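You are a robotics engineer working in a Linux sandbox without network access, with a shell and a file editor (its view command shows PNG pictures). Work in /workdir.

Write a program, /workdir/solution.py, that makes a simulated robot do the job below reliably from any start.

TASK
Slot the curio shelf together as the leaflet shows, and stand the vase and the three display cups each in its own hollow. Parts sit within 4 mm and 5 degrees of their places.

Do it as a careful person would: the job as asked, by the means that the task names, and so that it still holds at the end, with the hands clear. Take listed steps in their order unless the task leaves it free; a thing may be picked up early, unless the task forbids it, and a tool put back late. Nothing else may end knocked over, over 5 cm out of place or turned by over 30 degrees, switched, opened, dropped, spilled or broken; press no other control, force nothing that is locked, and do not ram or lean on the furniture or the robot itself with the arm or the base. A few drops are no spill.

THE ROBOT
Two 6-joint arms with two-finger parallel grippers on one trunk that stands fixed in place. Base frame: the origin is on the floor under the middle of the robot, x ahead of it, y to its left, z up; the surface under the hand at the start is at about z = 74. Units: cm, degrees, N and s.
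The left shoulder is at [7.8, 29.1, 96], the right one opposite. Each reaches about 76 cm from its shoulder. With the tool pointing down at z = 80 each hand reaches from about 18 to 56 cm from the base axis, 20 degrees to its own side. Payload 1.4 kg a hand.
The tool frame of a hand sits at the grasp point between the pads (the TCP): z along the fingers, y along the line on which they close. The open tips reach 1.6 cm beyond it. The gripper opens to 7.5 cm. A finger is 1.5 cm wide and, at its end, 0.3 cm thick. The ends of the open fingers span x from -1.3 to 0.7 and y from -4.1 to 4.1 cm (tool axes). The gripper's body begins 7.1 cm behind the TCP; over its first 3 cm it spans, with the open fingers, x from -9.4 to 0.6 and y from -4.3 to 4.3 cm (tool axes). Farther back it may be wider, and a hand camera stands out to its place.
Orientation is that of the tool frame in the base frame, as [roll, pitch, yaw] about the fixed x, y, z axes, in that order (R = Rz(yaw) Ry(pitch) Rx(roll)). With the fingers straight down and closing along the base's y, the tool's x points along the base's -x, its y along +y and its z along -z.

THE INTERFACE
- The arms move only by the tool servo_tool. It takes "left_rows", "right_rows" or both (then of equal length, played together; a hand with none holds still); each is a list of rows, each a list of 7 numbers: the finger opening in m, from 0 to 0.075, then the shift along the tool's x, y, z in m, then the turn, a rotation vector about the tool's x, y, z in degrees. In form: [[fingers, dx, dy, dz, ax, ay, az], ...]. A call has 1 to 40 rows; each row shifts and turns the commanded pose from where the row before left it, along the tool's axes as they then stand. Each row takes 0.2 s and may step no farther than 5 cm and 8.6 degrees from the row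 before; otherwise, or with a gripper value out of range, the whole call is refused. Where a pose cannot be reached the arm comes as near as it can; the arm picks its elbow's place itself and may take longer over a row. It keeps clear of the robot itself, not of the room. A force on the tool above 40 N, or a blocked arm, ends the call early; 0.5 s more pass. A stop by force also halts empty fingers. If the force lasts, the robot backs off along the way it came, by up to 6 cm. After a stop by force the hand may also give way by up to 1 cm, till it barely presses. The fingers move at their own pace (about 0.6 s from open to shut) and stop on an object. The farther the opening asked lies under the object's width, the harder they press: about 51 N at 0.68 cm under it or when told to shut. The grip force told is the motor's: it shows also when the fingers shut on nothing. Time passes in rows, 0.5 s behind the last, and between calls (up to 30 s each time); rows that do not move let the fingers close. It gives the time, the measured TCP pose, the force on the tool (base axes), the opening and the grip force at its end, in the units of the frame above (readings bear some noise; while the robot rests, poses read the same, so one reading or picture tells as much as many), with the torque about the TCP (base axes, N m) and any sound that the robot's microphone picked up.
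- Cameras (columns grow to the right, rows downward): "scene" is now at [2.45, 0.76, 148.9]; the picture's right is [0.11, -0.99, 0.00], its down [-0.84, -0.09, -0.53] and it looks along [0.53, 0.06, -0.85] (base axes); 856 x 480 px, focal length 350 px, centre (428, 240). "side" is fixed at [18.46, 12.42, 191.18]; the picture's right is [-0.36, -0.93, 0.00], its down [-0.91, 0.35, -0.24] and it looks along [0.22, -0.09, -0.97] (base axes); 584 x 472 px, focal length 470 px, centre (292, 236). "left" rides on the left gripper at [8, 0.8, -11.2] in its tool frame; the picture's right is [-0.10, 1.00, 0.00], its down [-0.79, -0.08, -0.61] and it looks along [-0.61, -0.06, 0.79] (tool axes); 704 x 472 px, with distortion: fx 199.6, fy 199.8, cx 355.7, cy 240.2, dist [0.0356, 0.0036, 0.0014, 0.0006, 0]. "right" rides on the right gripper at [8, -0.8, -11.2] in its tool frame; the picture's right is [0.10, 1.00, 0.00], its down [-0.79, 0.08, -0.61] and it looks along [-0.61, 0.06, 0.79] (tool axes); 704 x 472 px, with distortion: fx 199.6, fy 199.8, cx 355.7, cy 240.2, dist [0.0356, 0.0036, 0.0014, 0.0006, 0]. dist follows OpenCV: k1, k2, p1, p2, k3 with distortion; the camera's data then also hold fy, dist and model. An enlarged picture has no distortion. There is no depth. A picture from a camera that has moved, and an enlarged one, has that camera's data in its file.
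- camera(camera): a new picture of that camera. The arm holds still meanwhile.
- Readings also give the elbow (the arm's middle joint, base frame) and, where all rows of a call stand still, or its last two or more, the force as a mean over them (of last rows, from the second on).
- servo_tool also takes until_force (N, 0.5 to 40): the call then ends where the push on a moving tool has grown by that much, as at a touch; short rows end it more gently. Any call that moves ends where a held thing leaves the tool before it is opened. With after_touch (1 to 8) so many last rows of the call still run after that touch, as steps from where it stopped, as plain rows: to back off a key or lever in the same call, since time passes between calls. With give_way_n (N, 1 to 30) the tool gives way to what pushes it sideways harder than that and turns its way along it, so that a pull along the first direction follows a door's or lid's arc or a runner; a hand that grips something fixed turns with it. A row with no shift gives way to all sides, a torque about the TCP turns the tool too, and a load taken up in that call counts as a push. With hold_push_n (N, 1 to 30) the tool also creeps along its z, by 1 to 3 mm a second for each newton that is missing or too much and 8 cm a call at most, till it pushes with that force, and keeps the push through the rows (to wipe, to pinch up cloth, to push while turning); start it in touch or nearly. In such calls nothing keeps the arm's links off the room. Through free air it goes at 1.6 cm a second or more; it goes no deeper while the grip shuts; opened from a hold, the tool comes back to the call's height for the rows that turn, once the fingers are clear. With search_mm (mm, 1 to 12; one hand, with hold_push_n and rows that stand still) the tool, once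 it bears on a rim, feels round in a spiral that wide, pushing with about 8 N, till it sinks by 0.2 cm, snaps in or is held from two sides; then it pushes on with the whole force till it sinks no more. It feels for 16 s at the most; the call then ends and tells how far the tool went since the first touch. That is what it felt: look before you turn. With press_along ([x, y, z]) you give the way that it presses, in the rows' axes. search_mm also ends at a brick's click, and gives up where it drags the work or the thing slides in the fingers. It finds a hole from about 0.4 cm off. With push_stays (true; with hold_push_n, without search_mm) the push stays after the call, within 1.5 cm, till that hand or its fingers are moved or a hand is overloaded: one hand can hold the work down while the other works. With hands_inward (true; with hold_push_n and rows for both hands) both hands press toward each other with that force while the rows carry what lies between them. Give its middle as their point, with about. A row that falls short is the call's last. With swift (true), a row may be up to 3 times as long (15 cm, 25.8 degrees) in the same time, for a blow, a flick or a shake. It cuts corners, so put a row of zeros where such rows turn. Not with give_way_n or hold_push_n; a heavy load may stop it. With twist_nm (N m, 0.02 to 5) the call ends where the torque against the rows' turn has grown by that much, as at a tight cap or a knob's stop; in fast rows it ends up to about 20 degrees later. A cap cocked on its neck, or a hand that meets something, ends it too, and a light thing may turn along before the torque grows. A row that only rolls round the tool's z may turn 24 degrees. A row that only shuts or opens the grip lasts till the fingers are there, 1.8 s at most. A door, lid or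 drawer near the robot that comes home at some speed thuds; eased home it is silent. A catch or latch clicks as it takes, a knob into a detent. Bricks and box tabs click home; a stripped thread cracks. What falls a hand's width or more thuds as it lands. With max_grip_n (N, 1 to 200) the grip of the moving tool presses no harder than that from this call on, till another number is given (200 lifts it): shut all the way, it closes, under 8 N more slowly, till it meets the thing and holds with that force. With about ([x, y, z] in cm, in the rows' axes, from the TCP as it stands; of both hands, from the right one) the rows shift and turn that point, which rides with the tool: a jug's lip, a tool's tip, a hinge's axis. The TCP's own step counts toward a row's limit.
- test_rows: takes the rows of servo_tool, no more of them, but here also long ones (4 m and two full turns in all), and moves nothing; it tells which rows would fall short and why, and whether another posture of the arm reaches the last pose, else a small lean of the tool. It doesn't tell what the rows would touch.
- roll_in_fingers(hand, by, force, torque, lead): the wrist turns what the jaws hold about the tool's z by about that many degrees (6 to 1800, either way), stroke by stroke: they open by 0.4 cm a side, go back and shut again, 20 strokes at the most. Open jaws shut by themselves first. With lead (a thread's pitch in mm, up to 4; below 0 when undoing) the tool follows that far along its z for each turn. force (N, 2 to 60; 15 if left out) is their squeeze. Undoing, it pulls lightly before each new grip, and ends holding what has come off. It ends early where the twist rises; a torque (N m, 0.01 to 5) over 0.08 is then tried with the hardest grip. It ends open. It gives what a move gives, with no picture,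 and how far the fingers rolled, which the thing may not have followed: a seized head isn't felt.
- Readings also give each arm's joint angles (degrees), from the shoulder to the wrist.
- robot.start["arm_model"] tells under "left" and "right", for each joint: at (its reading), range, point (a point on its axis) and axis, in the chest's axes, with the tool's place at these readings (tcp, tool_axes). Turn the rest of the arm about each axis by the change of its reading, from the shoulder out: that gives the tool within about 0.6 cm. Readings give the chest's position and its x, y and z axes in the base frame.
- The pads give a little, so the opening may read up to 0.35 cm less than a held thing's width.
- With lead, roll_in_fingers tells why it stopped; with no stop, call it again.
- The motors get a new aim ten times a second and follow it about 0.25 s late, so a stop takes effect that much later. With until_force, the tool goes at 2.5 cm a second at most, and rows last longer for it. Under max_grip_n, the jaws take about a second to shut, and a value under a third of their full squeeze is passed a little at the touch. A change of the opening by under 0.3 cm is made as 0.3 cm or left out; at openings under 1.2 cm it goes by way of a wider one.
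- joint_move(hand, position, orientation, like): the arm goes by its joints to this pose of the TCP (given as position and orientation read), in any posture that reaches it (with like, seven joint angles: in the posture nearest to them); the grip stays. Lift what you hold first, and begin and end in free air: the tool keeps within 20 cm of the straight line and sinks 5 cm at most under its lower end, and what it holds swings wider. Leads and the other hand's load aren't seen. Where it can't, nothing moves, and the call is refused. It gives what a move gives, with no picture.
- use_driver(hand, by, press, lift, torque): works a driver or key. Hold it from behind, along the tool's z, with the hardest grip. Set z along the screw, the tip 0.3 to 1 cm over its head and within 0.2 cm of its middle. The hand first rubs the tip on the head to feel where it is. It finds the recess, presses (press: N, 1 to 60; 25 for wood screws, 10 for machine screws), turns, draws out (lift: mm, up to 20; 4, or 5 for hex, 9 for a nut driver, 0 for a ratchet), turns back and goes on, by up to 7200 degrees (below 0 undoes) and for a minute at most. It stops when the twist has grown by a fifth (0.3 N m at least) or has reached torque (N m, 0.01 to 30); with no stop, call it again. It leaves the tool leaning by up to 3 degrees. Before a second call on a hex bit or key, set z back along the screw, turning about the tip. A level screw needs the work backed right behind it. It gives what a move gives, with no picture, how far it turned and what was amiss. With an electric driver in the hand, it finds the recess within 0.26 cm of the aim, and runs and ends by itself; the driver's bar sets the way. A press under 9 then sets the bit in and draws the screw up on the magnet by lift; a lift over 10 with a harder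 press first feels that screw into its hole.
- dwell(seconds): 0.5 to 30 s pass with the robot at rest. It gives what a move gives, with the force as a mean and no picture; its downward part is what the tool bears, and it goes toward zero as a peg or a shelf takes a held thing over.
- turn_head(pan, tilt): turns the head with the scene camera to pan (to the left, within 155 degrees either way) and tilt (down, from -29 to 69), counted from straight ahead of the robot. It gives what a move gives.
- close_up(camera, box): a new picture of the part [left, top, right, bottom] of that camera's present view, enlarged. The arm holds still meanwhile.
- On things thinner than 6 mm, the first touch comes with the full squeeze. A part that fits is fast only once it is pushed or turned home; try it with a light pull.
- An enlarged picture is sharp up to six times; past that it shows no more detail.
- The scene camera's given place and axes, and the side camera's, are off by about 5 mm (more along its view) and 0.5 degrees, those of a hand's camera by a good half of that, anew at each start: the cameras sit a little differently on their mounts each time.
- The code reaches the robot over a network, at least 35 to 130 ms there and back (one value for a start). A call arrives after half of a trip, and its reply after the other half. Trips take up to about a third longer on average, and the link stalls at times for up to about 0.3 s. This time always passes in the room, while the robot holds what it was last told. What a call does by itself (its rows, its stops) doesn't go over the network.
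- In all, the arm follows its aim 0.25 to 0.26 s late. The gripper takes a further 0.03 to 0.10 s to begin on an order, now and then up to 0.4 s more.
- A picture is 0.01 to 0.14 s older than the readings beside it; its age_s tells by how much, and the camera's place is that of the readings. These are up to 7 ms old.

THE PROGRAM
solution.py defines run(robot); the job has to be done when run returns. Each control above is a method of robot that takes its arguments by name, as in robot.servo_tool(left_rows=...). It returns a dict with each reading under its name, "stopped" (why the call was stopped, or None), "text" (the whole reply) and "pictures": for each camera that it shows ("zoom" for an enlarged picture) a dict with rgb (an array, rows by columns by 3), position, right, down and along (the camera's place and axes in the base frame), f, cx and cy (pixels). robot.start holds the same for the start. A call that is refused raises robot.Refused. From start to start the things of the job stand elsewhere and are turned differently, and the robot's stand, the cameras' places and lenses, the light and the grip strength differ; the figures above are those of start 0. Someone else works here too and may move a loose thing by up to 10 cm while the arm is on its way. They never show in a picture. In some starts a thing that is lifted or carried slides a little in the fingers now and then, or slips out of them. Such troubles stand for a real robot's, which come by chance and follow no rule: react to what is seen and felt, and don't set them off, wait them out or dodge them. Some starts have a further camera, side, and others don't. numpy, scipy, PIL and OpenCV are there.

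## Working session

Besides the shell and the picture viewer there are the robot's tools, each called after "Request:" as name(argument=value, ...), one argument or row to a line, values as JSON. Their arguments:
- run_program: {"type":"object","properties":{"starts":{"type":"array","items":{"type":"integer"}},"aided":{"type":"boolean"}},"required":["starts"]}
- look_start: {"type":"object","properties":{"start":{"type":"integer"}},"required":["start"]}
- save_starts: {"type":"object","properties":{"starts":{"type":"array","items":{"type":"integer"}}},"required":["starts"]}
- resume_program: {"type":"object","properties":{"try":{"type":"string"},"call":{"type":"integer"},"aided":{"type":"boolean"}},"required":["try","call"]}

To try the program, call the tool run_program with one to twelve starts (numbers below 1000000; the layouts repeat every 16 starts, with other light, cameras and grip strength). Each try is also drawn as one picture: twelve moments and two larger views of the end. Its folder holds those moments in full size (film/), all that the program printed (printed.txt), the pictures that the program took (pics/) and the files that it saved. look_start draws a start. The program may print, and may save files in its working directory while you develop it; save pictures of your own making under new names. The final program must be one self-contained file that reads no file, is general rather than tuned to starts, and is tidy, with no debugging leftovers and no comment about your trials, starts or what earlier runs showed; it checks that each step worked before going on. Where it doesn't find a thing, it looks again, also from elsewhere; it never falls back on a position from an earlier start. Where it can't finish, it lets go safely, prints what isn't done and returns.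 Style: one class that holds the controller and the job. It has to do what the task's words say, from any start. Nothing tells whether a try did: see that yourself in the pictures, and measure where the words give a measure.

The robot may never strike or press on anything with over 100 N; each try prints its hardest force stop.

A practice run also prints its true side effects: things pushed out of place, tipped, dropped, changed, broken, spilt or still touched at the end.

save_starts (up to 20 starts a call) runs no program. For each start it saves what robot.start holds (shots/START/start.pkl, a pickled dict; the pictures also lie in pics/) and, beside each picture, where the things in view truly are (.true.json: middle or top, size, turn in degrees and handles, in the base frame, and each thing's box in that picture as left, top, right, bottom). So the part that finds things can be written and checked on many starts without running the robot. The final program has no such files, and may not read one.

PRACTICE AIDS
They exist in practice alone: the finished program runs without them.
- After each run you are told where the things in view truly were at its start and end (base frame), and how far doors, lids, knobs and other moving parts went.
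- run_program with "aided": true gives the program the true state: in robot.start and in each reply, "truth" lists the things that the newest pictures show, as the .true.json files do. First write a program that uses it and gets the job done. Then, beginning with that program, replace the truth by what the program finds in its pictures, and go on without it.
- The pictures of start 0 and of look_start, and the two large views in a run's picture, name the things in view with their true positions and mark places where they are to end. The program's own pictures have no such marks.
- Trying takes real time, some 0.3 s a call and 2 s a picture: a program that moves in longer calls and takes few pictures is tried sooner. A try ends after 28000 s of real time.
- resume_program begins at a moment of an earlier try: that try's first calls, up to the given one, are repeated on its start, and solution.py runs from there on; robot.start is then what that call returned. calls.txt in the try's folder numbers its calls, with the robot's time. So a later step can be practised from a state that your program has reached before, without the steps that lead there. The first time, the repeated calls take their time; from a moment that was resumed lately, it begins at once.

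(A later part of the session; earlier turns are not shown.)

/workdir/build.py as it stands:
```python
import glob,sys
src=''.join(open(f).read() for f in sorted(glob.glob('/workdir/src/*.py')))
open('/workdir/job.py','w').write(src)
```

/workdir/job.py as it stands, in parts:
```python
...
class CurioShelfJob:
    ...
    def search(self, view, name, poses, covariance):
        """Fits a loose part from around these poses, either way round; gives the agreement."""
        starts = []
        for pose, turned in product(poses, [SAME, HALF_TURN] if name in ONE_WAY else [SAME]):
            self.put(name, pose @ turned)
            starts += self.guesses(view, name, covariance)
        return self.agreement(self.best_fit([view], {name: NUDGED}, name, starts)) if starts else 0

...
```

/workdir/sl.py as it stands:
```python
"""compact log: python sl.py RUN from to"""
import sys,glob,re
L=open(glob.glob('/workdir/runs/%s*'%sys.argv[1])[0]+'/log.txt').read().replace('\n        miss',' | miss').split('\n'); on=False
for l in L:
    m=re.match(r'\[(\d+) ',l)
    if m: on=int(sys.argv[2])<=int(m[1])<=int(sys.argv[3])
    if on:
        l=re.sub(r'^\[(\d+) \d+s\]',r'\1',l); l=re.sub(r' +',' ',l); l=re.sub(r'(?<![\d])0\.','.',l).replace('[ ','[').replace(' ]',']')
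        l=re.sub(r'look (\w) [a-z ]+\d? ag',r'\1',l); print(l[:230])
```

Request:
run_program(
  starts=[64,67,74,71,80,81,82,83,84,85,86,88],
  aided=true,
)

```text
start 64: the program ran to its end; ended at 1198 s after 592 calls; force stops 0; side effects: none; picture: runs/024_start64/film.png
truly, at the start (base frame, cm): shelf plinth middle [55.1, 16.6, 75.3], turned -93.0 degrees; short upright middle [44.3, -11.9, 79.0], turned -84.0 degrees; short upright middle [44.9, -17.8, 79.0], turned -84.0 degrees; short upright middle [45.5, -23.8, 79.0], turned -84.0 degrees; short upright middle [53.9, -10.9, 79.0], turned -84.0 degrees; short upright middle [54.5, -16.9, 79.0], turned -84.0 degrees; tall upright middle [55.1, -22.8, 82.6], turned -84.0 degrees; medium shelf board middle [31.5, 29.3, 74.6], turned -85.0 degrees; display cup middle [50.7, 42.1, 75.5], turned 132.0 degrees; long shelf board middle [41.9, 14.9, 74.6], turned -97.0 degrees; display cup middle [66.2, 53.4, 75.5], turned 97.0 degrees; short shelf board middle [32.9, -7.0, 74.6], turned -66.0 degrees; display cup middle [40.0, 46.5, 75.5], turned 42.0 degrees; bud vase middle [64.1, 42.1, 78.8], turned 5.0 degrees; notched bearer middle [46.5, -47.2, 75.0], turned 0.0 degrees; drip pan middle [46.5, -36.5, 75.1], turned 0.0 degrees
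truly, at the end (base frame, cm): shelf plinth middle [55.1, 16.6, 75.3], turned -93.0 degrees; short upright middle [55.7, 30.0, 79.6], turned -93.0 degrees; short upright middle [55.3, 22.0, 86.8], turned -93.0 degrees; short upright middle [55.1, 17.7, 94.0], turned -93.0 degrees; short upright middle [55.1, 16.0, 79.6], turned -93.0 degrees; short upright middle [54.6, 7.7, 94.0], turned -93.0 degrees; tall upright middle [54.4, 3.0, 83.2], turned -93.0 degrees; medium shelf board middle [55.4, 23.0, 83.2], turned -92.0 degrees; display cup middle [55.5, 26.4, 85.0], turned 104.0 degrees; long shelf board middle [54.8, 12.5, 90.4], turned -93.0 degrees; display cup middle [54.9, 12.6, 92.2], turned 44.0 degrees; short shelf board middle [54.9, 12.7, 97.6], turned -93.0 degrees; display cup middle [54.8, 12.8, 99.4], turned -50.0 degrees; bud vase middle [54.6, 9.6, 81.0], turned -30.0 degrees
        miss 0.06 above [0.01 0.01] lean 0.2  at [-0.06  0.02]
[586 1188s]   placed real 1975s robot 1584s
[592 1197s] SURVEY 0s missing [] built 13 off {}
[592 1197s] END real 1984s

start 67: the program ran to its end; ended at 1249 s after 596 calls; force stops 1, the hardest at 40 N; side effects: none; picture: runs/024_start67/film.png
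truly, at the start (base frame, cm): shelf plinth middle [52.2, 2.6, 75.3], turned -88.0 degrees; short upright middle [41.3, -19.8, 79.0], turned -100.0 degrees; short upright middle [40.3, -25.7, 79.0], turned -100.0 degrees; short upright middle [39.3, -31.6, 79.0], turned -100.0 degrees; short upright middle [50.8, -21.4, 79.0], turned -100.0 degrees; short upright middle [49.8, -27.3, 79.0], turned -100.0 degrees; tall upright middle [48.8, -33.2, 82.6], turned -100.0 degrees; medium shelf board middle [25.7, 19.0, 74.6], turned -98.0 degrees; display cup middle [53.7, 26.5, 75.5], turned -76.0 degrees; long shelf board middle [36.3, 5.8, 74.6], turned -100.0 degrees; display cup middle [50.9, 42.6, 75.5], turned 112.0 degrees; short shelf board middle [24.9, -7.8, 74.6], turned -96.0 degrees; display cup middle [30.4, 34.4, 75.5], turned 47.0 degrees; bud vase middle [70.8, 38.8, 78.8], turned 83.0 degrees; slotted block middle [45.0, -26.5, 75.0], turned -100.0 degrees; leaflet middle [69.7, 10.2, 87.3], turned -90.0 degrees
truly, at the end (base frame, cm): shelf plinth middle [52.2, 2.6, 75.3], turned -88.0 degrees; short upright middle [51.8, 16.1, 79.6], turned -88.0 degrees; short upright middle [52.3, 3.8, 94.0], turned -89.0 degrees; short upright middle [52.6, -6.2, 94.0], turned -89.0 degrees; short upright middle [52.3, 2.1, 79.6], turned -88.0 degrees; short upright middle [52.1, 8.1, 86.8], turned -88.0 degrees; tall upright middle [52.7, -10.9, 83.2], turned -88.0 degrees; medium shelf board middle [52.0, 9.1, 83.2], turned -88.0 degrees; display cup middle [51.9, 12.3, 85.0], turned -102.0 degrees; long shelf board middle [52.4, -1.4, 90.4], turned -88.0 degrees; display cup middle [52.3, -1.3, 92.2], turned 21.0 degrees; short shelf board middle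 [52.4, -1.2, 97.6], turned -88.0 degrees; display cup middle [52.4, -1.2, 99.4], turned 4.0 degrees; bud vase middle [52.6, -4.5, 81.0], turned 50.0 degrees
        miss 0.04 above [0.02 0.02] lean 0.2  at [-0.02  0.03]
[590 1238s]   placed real 1994s robot 1600s
[596 1249s] SURVEY 1s missing [] built 13 off {}
[596 1249s] END real 2003s

start 74: the program ran to its end; ended at 1181 s after 572 calls; force stops 0; side effects: none; picture: runs/024_start74/film.png
truly, at the start (base frame, cm): shelf plinth middle [55.0, 6.0, 75.3], turned -79.0 degrees; short upright middle [44.8, -20.4, 79.0], turned -78.0 degrees; short upright middle [46.1, -26.3, 79.0], turned -78.0 degrees; short upright middle [47.3, -32.2, 79.0], turned -78.0 degrees; short upright middle [54.2, -18.4, 79.0], turned -78.0 degrees; short upright middle [55.4, -24.3, 79.0], turned -78.0 degrees; tall upright middle [56.7, -30.2, 82.6], turned -78.0 degrees; medium shelf board middle [32.0, 20.5, 74.6], turned -85.0 degrees; display cup middle [41.8, 28.9, 75.5], turned -66.0 degrees; long shelf board middle [40.8, 4.6, 74.6], turned -92.0 degrees; display cup middle [69.9, 27.7, 75.5], turned -15.0 degrees; short shelf board middle [31.7, -13.5, 74.6], turned -89.0 degrees; display cup middle [50.6, 28.9, 75.5], turned -50.0 degrees; bud vase middle [64.8, 40.2, 78.8], turned 72.0 degrees; drip pan middle [46.5, -46.5, 75.1], turned 0.0 degrees; notched bearer middle [46.5, -57.2, 75.0], turned 0.0 degrees
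truly, at the end (base frame, cm): shelf plinth middle [55.0, 6.0, 75.3], turned -79.0 degrees; short upright middle [52.5, 19.3, 79.6], turned -80.0 degrees; short upright middle [54.7, 7.2, 94.0], turned -80.0 degrees; short upright middle [54.0, 11.4, 86.8], turned -80.0 degrees; short upright middle [55.1, 5.5, 79.6], turned -79.0 degrees; short upright middle [56.6, -2.6, 94.0], turned -80.0 degrees; tall upright middle [57.4, -7.3, 83.2], turned -79.0 degrees; medium shelf board middle [53.8, 12.4, 83.2], turned -80.0 degrees; display cup middle [53.2, 15.6, 85.0], turned -125.0 degrees; long shelf board middle [55.7, 2.0, 90.4], turned -80.0 degrees; display cup middle [55.6, 2.2, 92.2], turned -14.0 degrees; short shelf board middle [55.6, 2.2, 97.6], turned -79.0 degrees; display cup middle [55.6, 2.2, 99.4], turned -43.0 degrees; bud vase middle [56.3, -0.8, 81.0], turned -5.0 degrees
        miss 0.05 above [0.02 0.02] lean 0.3  at [-0.04 -0.02]
[566 1171s]   placed real 1920s robot 1531s
[572 1180s] SURVEY 1s missing [] built 13 off {}
[572 1180s] END real 1929s

start 71: the program ran to its end; ended at 1169 s after 560 calls; force stops 0; side effects: none; picture: runs/024_start71/film.png
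truly, at the start (base frame, cm): shelf plinth middle [56.7, -2.1, 75.3], turned -77.0 degrees; short upright middle [43.5, -26.5, 79.0], turned -98.0 degrees; short upright middle [42.7, -32.4, 79.0], turned -98.0 degrees; short upright middle [41.9, -38.3, 79.0], turned -98.0 degrees; short upright middle [53.0, -27.7, 79.0], turned -98.0 degrees; short upright middle [52.2, -33.7, 79.0], turned -98.0 degrees; tall upright middle [51.4, -39.6, 82.6], turned -98.0 degrees; medium shelf board middle [30.8, 9.2, 74.6], turned -93.0 degrees; display cup middle [38.8, 23.6, 75.5], turned -150.0 degrees; long shelf board middle [40.0, 3.7, 74.6], turned -87.0 degrees; display cup middle [32.8, 33.2, 75.5], turned -109.0 degrees; short shelf board middle [29.0, -13.8, 74.6], turned 91.0 degrees; display cup middle [61.1, 27.8, 75.5], turned 41.0 degrees; bud vase middle [48.0, 24.6, 78.8], turned 24.0 degrees; slotted block middle [47.5, -33.0, 75.0], turned -98.0 degrees; drip pan middle [46.5, -51.5, 75.1], turned 0.0 degrees
truly, at the end (base frame, cm): shelf plinth middle [56.7, -2.1, 75.3], turned -77.0 degrees; short upright middle [53.6, 11.0, 79.6], turned -77.0 degrees; short upright middle [56.4, -0.9, 94.0], turned -77.0 degrees; short upright middle [58.7, -10.7, 94.0], turned -77.0 degrees; short upright middle [56.8, -2.6, 79.6], turned -77.0 degrees; short upright middle [55.4, 3.3, 86.8], turned -77.0 degrees; tall upright middle [59.8, -15.3, 83.2], turned -77.0 degrees; medium shelf board middle [55.2, 4.2, 83.2], turned -77.0 degrees; display cup middle [54.5, 7.4, 85.0], turned 148.0 degrees; long shelf board middle [57.6, -6.0, 90.4], turned -77.0 degrees; display cup middle [57.6, -5.8, 92.2], turned 160.0 degrees; short shelf board middle [57.5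, -5.8, 97.6], turned 103.0 degrees; display cup middle [57.6, -5.8, 99.4], turned 29.0 degrees; bud vase middle [58.4, -9.0, 81.0], turned -54.0 degrees
        miss 0.03 above [0.02 0.02] lean 0.3  at [-0.02 -0.02]
[554 1159s]   placed real 1927s robot 1527s
[560 1169s] SURVEY 1s missing [] built 13 off {}
[560 1169s] END real 1936s

start 80: the program ran to its end; ended at 1258 s after 606 calls; force stops 0; side effects: none; picture: runs/024_start80/film.png
truly, at the start (base frame, cm): shelf plinth middle [55.1, 16.6, 75.3], turned -93.0 degrees; short upright middle [44.3, -11.9, 79.0], turned -84.0 degrees; short upright middle [44.9, -17.8, 79.0], turned -84.0 degrees; short upright middle [45.5, -23.8, 79.0], turned -84.0 degrees; short upright middle [53.9, -10.9, 79.0], turned -84.0 degrees; short upright middle [54.5, -16.9, 79.0], turned -84.0 degrees; tall upright middle [55.1, -22.8, 82.6], turned -84.0 degrees; medium shelf board middle [31.5, 29.3, 74.6], turned -85.0 degrees; display cup middle [50.7, 42.1, 75.5], turned 132.0 degrees; long shelf board middle [41.9, 14.9, 74.6], turned -97.0 degrees; display cup middle [66.2, 53.4, 75.5], turned 97.0 degrees; short shelf board middle [32.9, -7.0, 74.6], turned -66.0 degrees; display cup middle [40.0, 46.5, 75.5], turned 42.0 degrees; bud vase middle [64.1, 42.1, 78.8], turned 5.0 degrees; notched bearer middle [46.5, -47.2, 75.0], turned 0.0 degrees; drip pan middle [46.5, -36.5, 75.1], turned 0.0 degrees
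truly, at the end (base frame, cm): shelf plinth middle [55.1, 16.6, 75.3], turned -93.0 degrees; short upright middle [55.8, 30.0, 79.6], turned -93.0 degrees; short upright middle [55.4, 22.0, 86.8], turned -93.0 degrees; short upright middle [55.2, 17.7, 94.0], turned -93.0 degrees; short upright middle [55.1, 16.0, 79.6], turned -93.0 degrees; short upright middle [54.7, 7.7, 94.0], turned -93.0 degrees; tall upright middle [54.4, 3.0, 83.2], turned -93.0 degrees; medium shelf board middle [55.5, 23.0, 83.2], turned -93.0 degrees; display cup middle [55.6, 26.4, 85.0], turned 106.0 degrees; long shelf board middle [55.0, 12.5, 90.4], turned -93.0 degrees; display cup middle [55.0, 12.6, 92.2], turned 43.0 degrees; short shelf board middle [54.9, 12.7, 97.6], turned -93.0 degrees; display cup middle [54.9, 12.7, 99.4], turned -56.0 degrees; bud vase middle [54.7, 9.6, 81.0], turned -27.0 degrees
        miss 0.07 above [0.02 0.02] lean 0.3  at [-0.07  0.01]
[600 1248s]   placed real 2030s robot 1625s
[606 1257s] SURVEY 1s missing [] built 13 off {}
[606 1257s] END real 2039s

start 81: the program ran to its end; ended at 1322 s after 641 calls; force stops 0; side effects: none; picture: runs/024_start81/film.png
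truly, at the start (base frame, cm): shelf plinth middle [56.6, 3.7, 75.3], turned -99.0 degrees; short upright middle [35.7, -18.7, 79.0], turned -91.0 degrees; short upright middle [35.6, -24.7, 79.0], turned -91.0 degrees; short upright middle [35.6, -30.7, 79.0], turned -91.0 degrees; short upright middle [45.3, -18.8, 79.0], turned -91.0 degrees; short upright middle [45.2, -24.8, 79.0], turned -91.0 degrees; tall upright middle [45.2, -30.8, 82.6], turned -91.0 degrees; medium shelf board middle [31.1, 14.6, 74.6], turned -93.0 degrees; display cup middle [31.3, 37.8, 75.5], turned 71.0 degrees; long shelf board middle [40.7, 6.9, 74.6], turned -92.0 degrees; display cup middle [41.1, 35.1, 75.5], turned 78.0 degrees; short shelf board middle [32.5, -6.6, 74.6], turned -89.0 degrees; display cup middle [59.4, 34.4, 75.5], turned -121.0 degrees; bud vase middle [49.6, 30.0, 78.8], turned 106.0 degrees; slotted block middle [40.4, -24.8, 75.0], turned -91.0 degrees; drip pan middle [46.5, -46.5, 75.1], turned 0.0 degrees
truly, at the end (base frame, cm): shelf plinth middle [56.6, 3.7, 75.3], turned -99.0 degrees; short upright middle [55.2, -5.0, 94.0], turned -99.0 degrees; short upright middle [56.7, 4.9, 94.0], turned -99.0 degrees; short upright middle [57.4, 9.1, 86.8], turned -99.0 degrees; short upright middle [58.7, 17.0, 79.6], turned -99.0 degrees; short upright middle [56.5, 3.2, 79.6], turned -99.0 degrees; tall upright middle [54.4, -9.6, 83.2], turned -99.0 degrees; medium shelf board middle [57.6, 10.1, 83.2], turned -99.0 degrees; display cup middle [58.1, 13.2, 85.0], turned -28.0 degrees; long shelf board middle [55.9, -0.3, 90.4], turned -99.0 degrees; display cup middle [56.0, -0.1, 92.2], turned -24.0 degrees; short shelf board middle [56.0,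 -0.1, 97.6], turned -99.0 degrees; display cup middle [55.9, -0.2, 99.4], turned -153.0 degrees; bud vase middle [55.5, -3.3, 81.0], turned 45.0 degrees
        miss 0.06 above [-0.01 -0.01] lean 0.2  at [-0.03 -0.05]
[635 1312s]   placed real 2159s robot 1724s
[641 1322s] SURVEY 1s missing [] built 13 off {}
[641 1322s] END real 2167s

start 82: the program ran to its end; ended at 1150 s after 574 calls; force stops 0; side effects: none; picture: runs/024_start82/film.png
truly, at the start (base frame, cm): shelf plinth middle [56.1, 6.8, 75.3], turned -81.0 degrees; short upright middle [41.9, -15.8, 79.0], turned -91.0 degrees; short upright middle [41.8, -21.8, 79.0], turned -91.0 degrees; short upright middle [41.6, -27.8, 79.0], turned -91.0 degrees; short upright middle [51.5, -16.0, 79.0], turned -91.0 degrees; short upright middle [51.4, -22.0, 79.0], turned -91.0 degrees; tall upright middle [51.2, -28.0, 82.6], turned -91.0 degrees; medium shelf board middle [29.2, 16.7, 74.6], turned -89.0 degrees; display cup middle [36.3, 38.1, 75.5], turned -69.0 degrees; long shelf board middle [41.6, 12.4, 74.6], turned -85.0 degrees; display cup middle [69.0, 32.7, 75.5], turned 167.0 degrees; short shelf board middle [31.2, -10.5, 74.6], turned -102.0 degrees; display cup middle [65.3, 43.3, 75.5], turned -31.0 degrees; bud vase middle [46.7, 33.2, 78.8], turned 48.0 degrees; drip pan middle [46.5, -41.5, 75.1], turned 0.0 degrees; notched bearer middle [46.5, -52.2, 75.0], turned 0.0 degrees
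truly, at the end (base frame, cm): shelf plinth middle [56.1, 6.8, 75.3], turned -81.0 degrees; short upright middle [54.1, 20.2, 79.6], turned -82.0 degrees; short upright middle [55.2, 12.3, 86.8], turned -82.0 degrees; short upright middle [57.3, -1.9, 94.0], turned -82.0 degrees; short upright middle [56.2, 6.3, 79.6], turned -82.0 degrees; short upright middle [55.9, 8.0, 94.0], turned -82.0 degrees; tall upright middle [58.1, -6.5, 83.2], turned -81.0 degrees; medium shelf board middle [55.1, 13.3, 83.2], turned -82.0 degrees; display cup middle [54.6, 16.5, 85.0], turned -170.0 degrees; long shelf board middle [56.6, 2.9, 90.4], turned -81.0 degrees; display cup middle [56.7, 3.1, 92.2], turned 143.0 degrees; short shelf board middle [56.6, 3.1, 97.6], turned -82.0 degrees; display cup middle [56.7, 3.1, 99.4], turned -68.0 degrees; bud vase middle [57.1, -0.2, 81.0], turned -34.0 degrees
        miss 0.05 above [0.01 0.01] lean 0.3  at [0.04 0.03]
[568 1140s]   placed real 1951s robot 1552s
[574 1150s] SURVEY 1s missing [] built 13 off {}
[574 1150s] END real 1959s

start 83: the program ran to its end; ended at 1264 s after 603 calls; force stops 0; side effects: none; picture: runs/024_start83/film.png
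truly, at the start (base frame, cm): shelf plinth middle [52.2, 2.6, 75.3], turned -88.0 degrees; short upright middle [41.3, -19.8, 79.0], turned -100.0 degrees; short upright middle [40.3, -25.7, 79.0], turned -100.0 degrees; short upright middle [39.3, -31.6, 79.0], turned -100.0 degrees; short upright middle [50.8, -21.4, 79.0], turned -100.0 degrees; short upright middle [49.8, -27.3, 79.0], turned -100.0 degrees; tall upright middle [48.8, -33.2, 82.6], turned -100.0 degrees; medium shelf board middle [25.7, 19.0, 74.6], turned -98.0 degrees; display cup middle [53.7, 26.5, 75.5], turned -76.0 degrees; long shelf board middle [36.3, 5.8, 74.6], turned -100.0 degrees; display cup middle [50.9, 42.6, 75.5], turned 112.0 degrees; short shelf board middle [24.9, -7.8, 74.6], turned -96.0 degrees; display cup middle [30.4, 34.4, 75.5], turned 47.0 degrees; bud vase middle [70.8, 38.8, 78.8], turned 83.0 degrees; drip pan middle [41.5, -46.5, 75.1], turned 0.0 degrees; notched bearer middle [41.5, -57.2, 75.0], turned 0.0 degrees
truly, at the end (base frame, cm): shelf plinth middle [52.2, 2.6, 75.3], turned -88.0 degrees; short upright middle [51.8, 16.1, 79.6], turned -88.0 degrees; short upright middle [52.2, 3.8, 94.0], turned -89.0 degrees; short upright middle [52.5, -6.2, 94.0], turned -88.0 degrees; short upright middle [52.2, 2.1, 79.6], turned -88.0 degrees; short upright middle [52.0, 8.1, 86.8], turned -88.0 degrees; tall upright middle [52.7, -10.9, 83.2], turned -88.0 degrees; medium shelf board middle [52.0, 9.2, 83.2], turned -88.0 degrees; display cup middle [51.9, 12.4, 85.0], turned -104.0 degrees; long shelf board middle [52.4, -1.4, 90.4], turned -88.0 degrees; display cup middle [52.5, -1.2, 92.2], turned 9.0 degrees; short shelf board middle [52.3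, -1.2, 97.6], turned 91.0 degrees; display cup middle [52.3, -1.1, 99.4], turned -59.0 degrees; bud vase middle [52.4, -4.3, 81.0], turned 35.0 degrees
        miss 0.09 above [-0. -0.] lean 0.0  at [-0.07  0.05]
[597 1254s]   placed real 2014s robot 1615s
[603 1264s] SURVEY 1s missing [] built 13 off {}
[603 1264s] END real 2023s

start 84: the program ran to its end; ended at 1286 s after 614 calls; force stops 0; side effects: none; picture: runs/024_start84/film.png
truly, at the start (base frame, cm): shelf plinth middle [60.1, 18.4, 75.3], turned 92.0 degrees; short upright middle [43.8, -10.4, 79.0], turned -83.0 degrees; short upright middle [44.5, -16.4, 79.0], turned -83.0 degrees; short upright middle [45.1, -22.3, 79.0], turned -83.0 degrees; short upright middle [53.3, -9.3, 79.0], turned -83.0 degrees; short upright middle [54.0, -15.3, 79.0], turned -83.0 degrees; tall upright middle [54.7, -21.3, 82.6], turned -83.0 degrees; medium shelf board middle [38.5, 28.9, 74.6], turned -91.0 degrees; display cup middle [35.3, 46.6, 75.5], turned 167.0 degrees; long shelf board middle [48.0, 20.8, 74.6], turned -97.0 degrees; display cup middle [53.2, 51.9, 75.5], turned 99.0 degrees; short shelf board middle [42.3, 1.6, 74.6], turned 166.0 degrees; display cup middle [51.5, 43.9, 75.5], turned 75.0 degrees; bud vase middle [81.2, 45.4, 78.8], turned 18.0 degrees; notched bearer middle [51.5, -47.2, 75.0], turned 0.0 degrees; drip pan middle [51.5, -36.5, 75.1], turned 0.0 degrees
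truly, at the end (base frame, cm): shelf plinth middle [60.1, 18.4, 75.3], turned 92.0 degrees; short upright middle [60.7, 4.9, 79.6], turned -87.0 degrees; short upright middle [60.4, 12.9, 86.8], turned -87.0 degrees; short upright middle [59.8, 27.2, 94.0], turned -88.0 degrees; short upright middle [60.1, 18.9, 79.6], turned -87.0 degrees; short upright middle [60.2, 17.1, 94.0], turned -87.0 degrees; tall upright middle [59.5, 31.9, 83.2], turned -87.0 degrees; medium shelf board middle [60.4, 11.9, 83.2], turned 93.0 degrees; display cup middle [60.7, 8.6, 85.0], turned 59.0 degrees; long shelf board middle [60.0, 22.4, 90.4], turned 93.0 degrees; display cup middle [60.1, 22.2, 92.2], turned 35.0 degrees; short shelf board middle [60.0, 22.2, 97.6], turned -87.0 degrees; display cup middle [60.1, 22.1, 99.4], turned 29.0 degrees; bud vase middle [59.9, 25.4, 81.0], turned 33.0 degrees
        miss 0.07 above [0.03 0.03] lean 0.1  at [ 0.01 -0.06]
[608 1277s]   placed real 2078s robot 1644s
[614 1286s] SURVEY 1s missing [] built 13 off {}
[614 1286s] END real 2086s

start 85: the program ran to its end; ended at 1167 s after 578 calls; force stops 0; side effects: none; picture: runs/024_start85/film.png
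truly, at the start (base frame, cm): shelf plinth middle [56.0, 5.5, 75.3], turned -72.0 degrees; short upright middle [44.0, -17.4, 79.0], turned -107.0 degrees; short upright middle [42.3, -23.2, 79.0], turned -107.0 degrees; short upright middle [40.5, -28.9, 79.0], turned -107.0 degrees; short upright middle [53.2, -20.2, 79.0], turned -107.0 degrees; short upright middle [51.5, -25.9, 79.0], turned -107.0 degrees; tall upright middle [49.7, -31.7, 82.6], turned -107.0 degrees; medium shelf board middle [37.0, 27.0, 74.6], turned 106.0 degrees; display cup middle [63.6, 29.2, 75.5], turned -159.0 degrees; long shelf board middle [40.9, 3.5, 74.6], turned -89.0 degrees; display cup middle [49.0, 29.9, 75.5], turned 29.0 degrees; short shelf board middle [32.1, -2.3, 74.6], turned -91.0 degrees; display cup middle [55.6, 41.0, 75.5], turned -172.0 degrees; bud vase middle [33.5, 41.7, 78.8], turned 50.0 degrees; slotted block middle [46.9, -24.6, 75.0], turned -107.0 degrees; drip pan middle [46.5, -46.5, 75.1], turned 0.0 degrees
truly, at the end (base frame, cm): shelf plinth middle [56.0, 5.5, 75.3], turned -71.0 degrees; short upright middle [51.7, 18.3, 79.6], turned -71.0 degrees; short upright middle [54.3, 10.7, 86.8], turned -72.0 degrees; short upright middle [58.8, -2.9, 94.0], turned -72.0 degrees; short upright middle [56.2, 5.0, 79.6], turned -71.0 degrees; short upright middle [55.7, 6.6, 94.0], turned -72.0 degrees; tall upright middle [60.3, -7.3, 83.2], turned -71.0 degrees; medium shelf board middle [54.0, 11.6, 83.2], turned -71.0 degrees; display cup middle [52.9, 14.8, 85.0], turned -171.0 degrees; long shelf board middle [57.3, 1.7, 90.4], turned -72.0 degrees; display cup middle [57.3, 1.8, 92.2], turned 51.0 degrees; short shelf board middle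 [57.3, 1.8, 97.6], turned -72.0 degrees; display cup middle [57.2, 1.8, 99.4], turned 111.0 degrees; bud vase middle [58.3, -1.1, 81.0], turned -53.0 degrees
        miss 0.11 above [0.01 0.01] lean 0.1  at [-0.1  -0.03]
[572 1158s]   placed real 1982s robot 1583s
[578 1167s] SURVEY 1s missing [] built 13 off {}
[578 1167s] END real 1991s

start 86: the program ran to its end; ended at 1105 s after 547 calls; force stops 0; side effects: none; picture: runs/024_start86/film.png
truly, at the start (base frame, cm): shelf plinth middle [56.4, 7.8, 75.3], turned -82.0 degrees; short upright middle [44.9, -17.8, 79.0], turned -85.0 degrees; short upright middle [45.4, -23.8, 79.0], turned -85.0 degrees; short upright middle [46.0, -29.8, 79.0], turned -85.0 degrees; short upright middle [54.4, -16.9, 79.0], turned -85.0 degrees; short upright middle [55.0, -22.9, 79.0], turned -85.0 degrees; tall upright middle [55.5, -28.9, 82.6], turned -85.0 degrees; medium shelf board middle [30.0, 24.4, 74.6], turned -86.0 degrees; display cup middle [39.2, 29.3, 75.5], turned 60.0 degrees; long shelf board middle [42.1, 4.8, 74.6], turned -87.0 degrees; display cup middle [43.6, 45.2, 75.5], turned -166.0 degrees; short shelf board middle [30.8, -1.2, 74.6], turned -99.0 degrees; display cup middle [64.6, 38.1, 75.5], turned 144.0 degrees; bud vase middle [72.2, 31.1, 78.8], turned 90.0 degrees; notched bearer middle [46.5, -52.2, 75.0], turned 0.0 degrees; drip pan middle [46.5, -41.5, 75.1], turned 0.0 degrees
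truly, at the end (base frame, cm): shelf plinth middle [56.5, 7.8, 75.3], turned -82.0 degrees; short upright middle [54.5, 21.2, 79.6], turned -82.0 degrees; short upright middle [55.7, 13.3, 86.8], turned -82.0 degrees; short upright middle [57.7, -0.9, 94.0], turned -82.0 degrees; short upright middle [56.5, 7.3, 79.6], turned -82.0 degrees; short upright middle [56.3, 9.0, 94.0], turned -82.0 degrees; tall upright middle [58.3, -5.6, 83.2], turned -82.0 degrees; medium shelf board middle [55.5, 14.2, 83.2], turned -82.0 degrees; display cup middle [55.0, 17.5, 85.0], turned -12.0 degrees; long shelf board middle [57.0, 3.8, 90.4], turned -82.0 degrees; display cup middle [57.0, 4.0, 92.2], turned 115.0 degrees; short shelf board middle [56.9, 4.0, 97.6], turned -82.0 degrees; display cup middle [57.1, 4.1, 99.4], turned 110.0 degrees; bud vase middle [57.3, 0.9, 81.0], turned 67.0 degrees
        miss 0.06 above [0.03 0.03] lean 0.2  at [0.04 0.04]
[541 1096s]   placed real 1894s robot 1530s
[547 1105s] SURVEY 1s missing [] built 13 off {}
[547 1105s] END real 1904s

start 88: the program ran to its end; ended at 1272 s after 605 calls; force stops 0; side effects: none; picture: runs/024_start88/film.png
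truly, at the start (base frame, cm): shelf plinth middle [55.1, 14.4, 75.3], turned -99.0 degrees; short upright middle [34.8, -11.9, 79.0], turned -76.0 degrees; short upright middle [36.3, -17.7, 79.0], turned -76.0 degrees; short upright middle [37.8, -23.5, 79.0], turned -76.0 degrees; short upright middle [44.1, -9.5, 79.0], turned -76.0 degrees; short upright middle [45.6, -15.3, 79.0], turned -76.0 degrees; tall upright middle [47.1, -21.1, 82.6], turned -76.0 degrees; medium shelf board middle [32.0, 27.6, 74.6], turned 83.0 degrees; display cup middle [33.7, 51.8, 75.5], turned 29.0 degrees; long shelf board middle [41.3, 21.6, 74.6], turned -92.0 degrees; display cup middle [57.1, 41.8, 75.5], turned 175.0 degrees; short shelf board middle [33.0, 9.0, 74.6], turned -92.0 degrees; display cup middle [60.6, 54.3, 75.5], turned 47.0 degrees; bud vase middle [41.9, 51.0, 78.8], turned -19.0 degrees; notched bearer middle [46.5, -47.2, 75.0], turned 0.0 degrees; drip pan middle [46.5, -36.5, 75.1], turned 0.0 degrees
truly, at the end (base frame, cm): shelf plinth middle [55.1, 14.4, 75.3], turned -99.0 degrees; short upright middle [55.0, 13.9, 79.6], turned -99.0 degrees; short upright middle [53.8, 5.7, 94.0], turned -99.0 degrees; short upright middle [55.3, 15.6, 94.0], turned -99.0 degrees; short upright middle [57.2, 27.7, 79.6], turned -99.0 degrees; short upright middle [56.0, 19.8, 86.8], turned -99.0 degrees; tall upright middle [52.9, 1.1, 83.2], turned -99.0 degrees; medium shelf board middle [56.1, 20.8, 83.2], turned -99.0 degrees; display cup middle [56.5, 24.1, 85.0], turned -48.0 degrees; long shelf board middle [54.5, 10.4, 90.4], turned -99.0 degrees; display cup middle [54.4, 10.6, 92.2], turned 138.0 degrees; short shelf board middle [54.5, 10.7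, 97.6], turned -99.0 degrees; display cup middle [54.4, 10.7, 99.4], turned -35.0 degrees; bud vase middle [54.1, 7.5, 81.0], turned -77.0 degrees
        miss 0.05 above [0. 0.] lean 0.1  at [-0.03  0.04]
[599 1262s]   placed real 2138s robot 1740s
[605 1271s] SURVEY 1s missing [] built 13 off {}
[605 1271s] END real 2147s
```

```bash
cd /workdir; python ev2.py 024; python ins.py -q 024; ls runs/024_start88; ls runs/024_start88/* | head -30; du -sh runs; df -h /workdir | tail -1
```

```text
== 64 172(PR medium board) press 3 RIM; 561(TL red cup) ** call 562 display cup at [40.9 46.4 75.5] 40.0 nearest known [40 46.5 75.5]
== 67 138(TL medium board) ** call 139 medium shelf board at [26.3 18.6 74.6] -97.0 nearest known [25.7 19 74.6]; 265(PR u2) !! call 266 [stopped in row 12 (right hand): the force on the tool passed its limit at 40 N (the readings are from after the stop); the commanded pose is now the measured one] [-6.0, 21.2, 0.0, 103.5, 34.9, 23.8, -66.3] [44.6, 63.; 265 Setback: the right arm stopped: stopped in row 12 (right hand): the force on the tool passed its limit at 40 N (the readings are from after the stop); the commanded pose is now the measured one.; 276 S built 6; 306(PL u2) press 3 RIM; 508(TL short board) ** call 509 short shelf board at [25.6 -8.9 74.7] -96.0 nearest known [24.9 -7.8 74.6]
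== 71 38(PR u5) press 3 RIM
== 74 118(PR tall upR) press 3 RIM; 214(TL vase) !! call 215 [stopped in row 9 (left hand): the held thing left the tool; the commanded pose is now the measured one] [-9.7, 46.1, 0.0, 78.7, 7.6, 92.0, 1.3] [0.1, -9.2, 0.0, 73.7, 49.8, 90.4, -0.3]; 214 Setback: the left arm stopped: stopped in row 9 (left hand): the held thing left the tool; the commanded pose is now the measured one.; 222 S built 5; 336(PL long board) press 3 RIM
== 80 183(PR medium board) press 3 RIM; 360(PR long board) press 6 in; 450(PL u1) press 3 RIM
== 81 84(PR u2) press 3 RIM
== 82 32(PL u5) press 3 RIM; 491(TR short board) ** call 492 short shelf board at [31.8 -10.4 74.6] -102.0 nearest known [31.2 -10.5 74.6]; 523(PL short board) press 3 RIM
== 83 285(TR long board) ** call 286 long shelf board at [35.1 11.1 74.6] -100.0 nearest known [36.3 5.8 74.6]; 309(TL long board) Setback: the left hand doesnt get to the long board.; 318 S built 7; 318 PLACE right long board on None; 336 S built 7; 378(PL long board) press 3 RIM; 400(TL yellow cup) ** call 401 display cup at [51.5 42.5 75.5] 113.0 nearest known [50.9 42.6 75.5]; 552(PL short board) press 3 RIM
== 84 194(PR medium board) press 3 RIM; 218(TL blue cup) ** call 219 display cup at [36.3 46.5 75.5] 165.0 nearest known [35.3 46.6 75.5]; 369(PR long board) press 3 RIM; 427(TL u2) ** call 428 slotted block at [48.2 -14.7 75 ] -81.0 nearest known [49.2 -15.8 75 ]
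== 85 99(TR tall upR) ** call 100 uat [40.7 -23.3 79 ] -106.0 nearest known [42.3 -23.2 79 ]; 99 ** call 100 uat [39.1 -29.1 79 ] -105.0 nearest known [40.5 -28.9 79 ]; 99 ** call 100 uat [50 -25.8 79 ] -105.0 nearest known [51.5 -25.9 79 ]; 99 ** call 100 slotted block at [45.3 -24.5 75 ] -105.0 nearest known [46.9 -24.6 75 ]; 177(PR medium board) press 3 RIM; 360(TL yellow cup) ** call 361 display cup at [56.9 26 75.5] 24.0 nearest known [63.6 29.2 75.5]; 362 Setback: the yellow cup isnt where it was.; 369 S built 8; 525(PL short board) press 3 RIM
== 86 68(PR u4) press 3 RIM
== 88 18(TL u4) ** call 19 uat [45.8 -16.1 79 ] -77.0 nearest known [45.6 -15.3 79 ]; 19 ** call 20 tall upright at [47.1 -21.8 82.6] -78.0 nearest known [47.1 -21.1 82.6]; 177(PR medium board) press 3 RIM; 199(TL blue cup) ** call 200 display cup at [34.3 51.7 75.5] 31.0 nearest known [33.7 51.8 75.5]; 348(PR long board) press 3 RIM
{'upright': 'direct 1, worked in 59, failed 1, looks/try 6.4', 'tall': 'direct 0, worked in 12, failed 0, looks/try 6.9', 'board': 'direct 0, worked in 36, failed 0, looks/try 6.6', 'cup': 'direct 36, worked in 0, failed 0, looks/try 4.5', 'vase': 'direct 12, worked in 0, failed 0, looks/try 4.4'}
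calls.txt
film
film.png
log.pkl
log.txt
pics
printed.txt
solution.py
runs/024_start88/calls.txt
runs/024_start88/film.png
runs/024_start88/log.pkl
runs/024_start88/log.txt
runs/024_start88/printed.txt
runs/024_start88/solution.py

runs/024_start88/film:
00_0s.png
01_56s.png
02_91s.png
03_145s.png
04_222s.png
05_291s.png
06_417s.png
07_521s.png
08_732s.png
09_1005s.png
10_1121s.png
11_1272s.png

runs/024_start88/pics:
000_left.json
000_left.png
000_right.json
000_right.png
000_scene.json
000_scene.png
000_side.json
000_side.png
8.1G	runs
/dev/vda        252G  9.7G   72G  12% /
```

```bash
cd /workdir; python sl.py 024_start67 236 280 | cut -c1-260; python sl.py 024_start85 92 112 | cut -c1-200; python sl.py 024_start83 283 340 | cut -c1-200
```

```text
241 SURVEY 2s missing [] built 6 off {}
241 TAKE right short upright 2 w 1.2 at [. .52 2.1] q [9. 20. 136. -30. 104. 12.]
243 r .82/.75 hand [-.05 .55 -.04] .6° part [-.02 . -.01] .4°
245 r .75/.76 hand [-.02 .51 -.] .5° part [.03 -.02 -.22] 8.1°
247 r .78/.73 hand [-.1 .44 .01] .4° part [.21 .23 -.29] 3.9°
249 r .71/.75 hand [-.02 .02 -.01] .1° part [.1 -.48 -.24] 1.0°
251 r .63/.74 hand [-.01 .02 .03] .1° part [.02 .01 -.] .1°
253 r .72/.75 hand [-.02 -.01 -.08] .2° part [-.05 .24 .5] 2.6°
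254 width 1.11 59.0
256 r .70/.75 hand [.01 .05 -.17] .2° part [-.29 -.02 .15] 7.3°
256 PLACE right short upright 2 on plinth
259 r .64/.73 hand [-.27 -.14 -.46] .8° part [.48 -.02 -.44] 1.9° err [-.02 -.28 -.08] yaw 2.5 | miss 1.56 above [2.41 2.57] lean 3.2 at [-1.32 -.83]
259 watch left
261 l .75/.82 hand [.09 .44 -.35] 1.0° part [-.1 -.07 .07] 4.3°
265 r .61/.76 hand [-.11 -.09 .02] .4° part [.05 .09 .36] 3.7° err [-.13 -.16 .04] yaw 2.5 | miss .20 above [1.73 1.52] lean 3.8 at [.19 -.07]
 !! call 266 ['stopped in row 12 (right hand): the force on the tool passed its limit at 40 N (the readings are from after the stop); the commanded pose is now the measured one'] [-6.0, 21.2, .0, 103.5, 34.9, 23.8, -66.3] [44.6, 6
Setback: the right arm stopped: stopped in row 12 (right hand): the force on the tool passed its limit at 40 N (the readings are from after the stop); the commanded pose is now the measured one.
276 SURVEY 1s missing [] built 6 off {}
276 HANDOVER short upright 2 [33.36 5.34 100.43] cost 5.5
278 r .80/.68 hand [-.03 -.16 .01] .5° part [-.05 .01 -.15] 1.9°
278 TAKE left short upright 2 w 5.8 at [-1.31 . -2.8] q [29. -30. 143. -1. 65. -21.]
92 r .73/.80 hand [-.03 .04 -.04] .1° part [.14 -.15 -.26] 3.5°
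94 r .73/.79 hand [-.06 .02 -.] .1° part [.08 .02 -.13] 2.3°
96 r .59/.77 hand [-. .01 .02] .0° part [.01 -. -.] .1°
98 r .86/.82 hand [.03 .01 -.01] .1° part [-.37 .36 .4] 6.3°
99 width 1.15 49.6
 ** call 100 short upright at [40.7 -23.3 79.] -106.0 nearest known [42.3 -23.2 79.]
 ** call 100 short upright at [39.1 -29.1 79.] -105.0 nearest known [40.5 -28.9 79.]
 ** call 100 short upright at [50. -25.8 79.] -105.0 nearest known [51.5 -25.9 79.]
 ** call 100 slotted block at [45.3 -24.5 75.] -105.0 nearest known [46.9 -24.6 75.]
101 r .73/.53 hand [-.06 .31 -.02] .5° part [-.05 -.03 .06] 2.7°
101 PLACE right tall upright on plinth
104 r .58/.70 hand [-.09 -.12 -.01] .3° part [.02 -. -.02] .3° err [-.09 .23 .] yaw 2.9 | miss .59 above [4.3 4.31] lean .2 at [-.59 .06]
104 watch left
106 l .54/.53 hand [-.11 .15 .12] .3° part [.02 -.16 .01] 2.6°
110 r .65/.69 hand [.19 -.09 -.1] .1° part [.05 .18 -.09] 2.9° err [-.03 .13 .02] yaw -.4 | miss .12 above [1.91 1.94] lean 1.5 at [-.06 -.05]
283 SURVEY 1s missing [] built 7 off {}
283 TAKE right long board w 5.8 at [-3.49 -. 1.33] q [53. 56. 71. 34. 82. -25.]
285 r .90/.76 hand [.39 -.76 -.03] 1.0° part [-.05 .02 -.] .1°
 ** call 286 long shelf board at [35.1 11.1 74.6] -100.0 nearest known [36.3 5.8 74.6]
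287 r .55/.70 hand [.15 .05 -.1] .2° part [-1.92 .68 -.] .0°
289 r .52/.70 hand [.03 -.05 -.02] .2° part [-. .01 -.] .0°
291 r .56/.68 hand [.02 -.02 -.03] .3° part [-.01 .01 -.] .1°
292 width 5.72 59.0
294 r .62/.73 hand [-.13 -.03 -.36] .3° part [-.05 -.05 .01] 1.0°
294 HANDOVER long board [30.68 -13.76 95.39] cost 5.1
296 r .57/.73 hand [.06 -.32 .3] .4° part [. -.01 -.] .3°
296 TAKE left long board w 1.2 at [2.14 -1.9 .] q [65. 7. 127. -16. 82. -90.]
300 l .83/.84 hand [-.49 .23 -.66] .5° part [-4.61 -.18 1.35] 1.0° err [.14 .09 -.29] yaw -.3
303 l .83/.84 hand [-.07 -.03 .06] .1° part [.03 .03 -.04] .3° err [.09 -.01 -.16] yaw -.3
306 l .87/.85 hand [.15 .03 .07] .2° part [.01 -.09 -.03] .3° err [.08 -.02 -.03] yaw .3
309 l .87/.87 hand [.12 .12 .07] .2° part [.02 -.09 -.03] .2° err [.01 -.05 .05] yaw -.5
Setback: the left hand doesn't get to the long board.
318 SURVEY 1s missing [] built 7 off {}
318 PLACE right long board on None
321 r .93/.88 hand [.43 -.34 .07] .9° part [.03 .35 -.04] .4° err [.04 -. .02] yaw .6 | miss .27 above [2.15 2.29] lean .7 at [-.15 -.16]
324 r .90/.87 hand [-.06 -.03 -.06] .2° part [. -.01 -.01] .0° err [.04 -.03 -.02] yaw .0 | miss .11 above [.76 .79] lean .1 at [-.08 .04]
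327 r .92/.88 hand [.04 -.01 .06] .1° part [. . -.] .1° err [-.02 .04 -.01] yaw .0 | miss .11 above [-.04 .03] lean .3 at [-.02 .1]
331 r .92/.88 hand [-.06 .04 -.22] .2° part [-.03 .05 -.] .1° err [.03 .03 .] yaw -.0 | miss .06 above [-. .] lean .0 at [-.03 .05]
331 placed real 1133s robot 903s
336 SURVEY 1s missing [] built 7 off {}
336 TAKE right long board w 5.8 at [-3.49 -. 1.33] q [48. 50. 84. 29. 78. -40.]
338 r .88/.86 hand [.42 -.58 -.02] 1.0° part [-.02 -.05 -.] .0°
340 r .88/.83 hand [.14 -.01 -.03] .2° part [.02 .02 -.] .1°
```

```bash
cd /workdir; grep -A1 "call 266" runs/024_start67/log.txt | cut -c200-400; cat rp.py | head -50; python rp.py 024_start67 245
```

```text
103.5, 34.9, 23.8, -66.3] [44.6, 63.0, 0.0, 25.9, 60.3, 112.4, 37.9]

"""replay: python rp.py RUN [call numbers] -> overlays in v/a.png (before=red, after=green)"""
import sys,glob,pickle,cv2,numpy as np
exec(open('/workdir/build.py').read())
from job import *; from lib0 import load,pic; from mont import mont; from types import SimpleNamespace as NS
np.set_printoptions(precision=2,suppress=True,linewidth=200)
def rundir(r): return glob.glob('/workdir/runs/%s*'%r)[0]
def log(r): return pickle.load(open(rundir(r)+'/log.pkl','rb'))
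def restore(r,e):
    import copy
    j=CurioShelfJob(NS(start=load(0))); vars(j).update(copy.deepcopy(e['state']))
    calls=[int(l.split()[0]) for l in open(rundir(r)+'/calls.txt') if 'close_up' in l]; fs=sorted(glob.glob(rundir(r)+'/pics/*_zoom.png'),key=lambda f:int(f.split('/')[-1].split('_')[0]))
    return j,[make_view(c,pic(fs[calls.index(n)][:-4])) for n,c in e.get('pics',[])]
def overlay(j,view,z=1,g=.7,im=None,col=(0,255,0)):
    if im is None:
        im=np.ascontiguousarray((255*(view.rgb/255.)**g).astype(np.uint8)[:,:,::-1])
        if z!=1: im=cv2.resize(im,None,fx=z,fy=z,interpolation=cv2.INTER_CUBIC)
    for n,(P,D) in j.visible_edges(view,j.parts()).items():
        for u in j.spots(view,carry(j.pose(n),P)):
            u=(u+.5)*z-.5; cv2.circle(im,(int(u[0]*16),int(u[1]*16)),12,col,-1,cv2.LINE_AA,4)
    return im
if __name__=='__main__':
    r=sys.argv[1]; ims=[]
    for e in log(r):
        if 'pics' in e and str(e['n']) in sys.argv[2:]:
            j,views=restore(r,e); j.local=e['after']
            for v in views:
                im=overlay(j,v); im=im if v.camera=='scene' else np.ascontiguousarray(im[::-1,::-1]); cv2.putText(im,str(e['n']),(5,20),0,.7,(0,255,255),2); ims.append(im)
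    mont(ims,'/workdir/v/a.png',cols=2,g=1)
```

```bash
cd /workdir; python rp.py 024_start67 243 245 253 256
```

```text
(no output)
```

View /workdir/v/a.png

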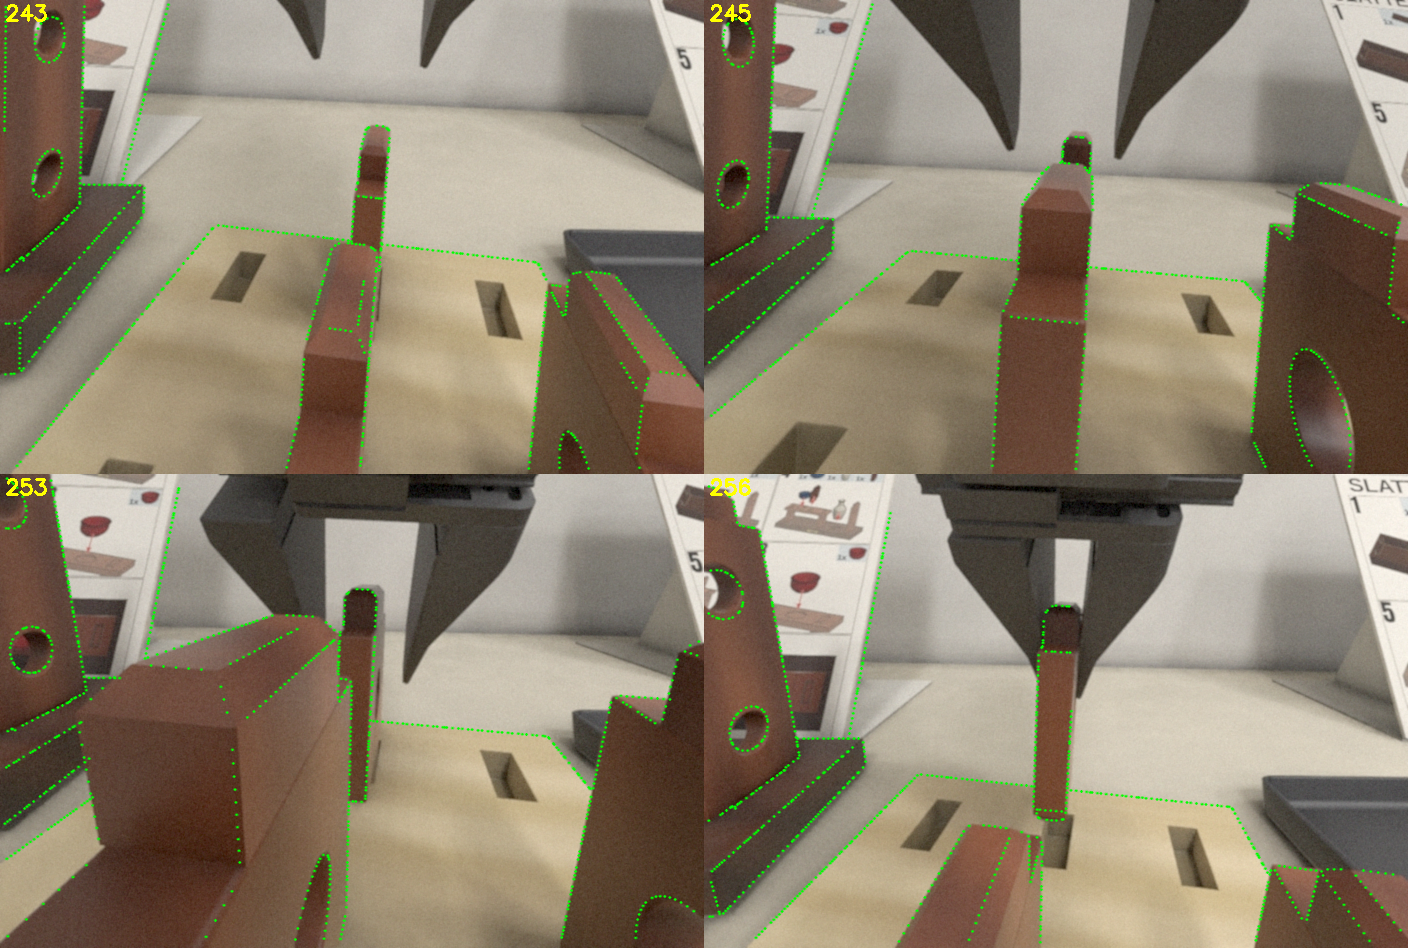

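```bash
cd /workdir; cat > t36.py <<'EOF'
import sys,glob,re,numpy as np
D={}
for d in [d for a in sys.argv[1:] for d in sorted(glob.glob('/workdir/runs/%s*'%a))]:
    mode=''
    for l in open(d+'/log.txt'):
        m=re.search(r'\] (TAKE|PLACE|HANDOVER)| (width) ',l)
        if m: mode=(m[1] or m[2]) if not (mode=='HANDOVER' and m[1]=='TAKE') else 'TAKE2'
        m=re.match(r'\[(\d+) .*look \w (.*?) ag ([\d.]+)/([\d.]+)',l)
        if m: D.setdefault((re.sub(r' \d|blue |red |yellow |long |medium |short (?=b)','',m[2]),mode),[]).append((float(m[3]),d[-2:],m[1]))
for k,v in sorted(D.items()):
    v.sort(); a=np.array([x[0] for x in v]); print(k,len(a),np.percentile(a,[2,10,50]).round(2),' '.join('%.2f@%s/%s'%x for x in v[:4]))
EOF
python t36.py 023 024
```

```text
('board', 'HANDOVER') 52 [0.69 0.76 0.84] 0.57@83/296 0.69@84/338 0.72@68/163 0.75@64/337
('board', 'PLACE') 416 [0.75 0.79 0.84] 0.70@64/529 0.71@69/594 0.72@67/353 0.72@83/368
('board', 'TAKE') 224 [0.64 0.82 0.88] 0.20@76/159 0.25@66/138 0.52@83/289 0.55@83/287
('board', 'TAKE2') 164 [0.73 0.77 0.83] 0.69@71/310 0.70@71/307 0.71@84/347 0.72@71/304
('board', 'width') 115 [0.67 0.73 0.82] 0.62@83/294 0.66@71/315 0.67@69/591 0.67@84/352
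('cup', 'PLACE') 331 [0.55 0.61 0.71] 0.42@71/366 0.45@67/462 0.47@66/550 0.47@69/427
('cup', 'TAKE') 215 [0.63 0.68 0.81] 0.04@64/202 0.08@85/362 0.62@66/365 0.62@82/360
('cup', 'width') 60 [0.67 0.71 0.76] 0.64@82/365 0.67@64/721 0.67@74/361 0.69@64/218
('short upright', 'HANDOVER') 14 [0.7  0.7  0.78] 0.70@67/334 0.70@69/511 0.71@64/431 0.72@84/469
('short upright', 'PLACE') 718 [0.6  0.68 0.76] 0.53@67/70 0.55@66/39 0.56@84/302 0.57@67/78
('short upright', 'TAKE') 369 [0.65 0.7  0.8 ] 0.00@88/16 0.00@88/18 0.63@67/251 0.64@81/275
('short upright', 'TAKE2') 46 [0.67 0.71 0.79] 0.65@68/468 0.67@68/474 0.68@68/471 0.69@84/472
('short upright', 'width') 115 [0.58 0.65 0.76] 0.53@69/509 0.56@71/400 0.57@67/55 0.60@76/350
('tall upright', 'HANDOVER') 2 [0.71 0.72 0.76] 0.71@84/103 0.81@68/103
('tall upright', 'PLACE') 136 [0.58 0.62 0.71] 0.54@85/106 0.55@86/98 0.57@64/108 0.58@71/110
('tall upright', 'TAKE') 74 [0.64 0.7  0.82] 0.59@85/96 0.63@74/96 0.65@68/92 0.65@84/94
('tall upright', 'TAKE2') 6 [0.71 0.71 0.76] 0.71@68/113 0.71@84/106 0.74@68/107 0.77@68/110
('tall upright', 'width') 22 [0.61 0.69 0.77] 0.61@66/101 0.62@67/97 0.69@84/117 0.70@84/101
('vase', 'PLACE') 107 [0.56 0.66 0.74] 0.49@82/232 0.51@66/234 0.56@84/263 0.58@67/250
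('vase', 'TAKE') 68 [0.61 0.68 0.77] 0.59@84/250 0.60@84/252 0.63@64/252 0.64@64/231
('vase', 'width') 20 [0.67 0.72 0.82] 0.64@84/257 0.72@68/256 0.72@71/222 0.74@82/226
```

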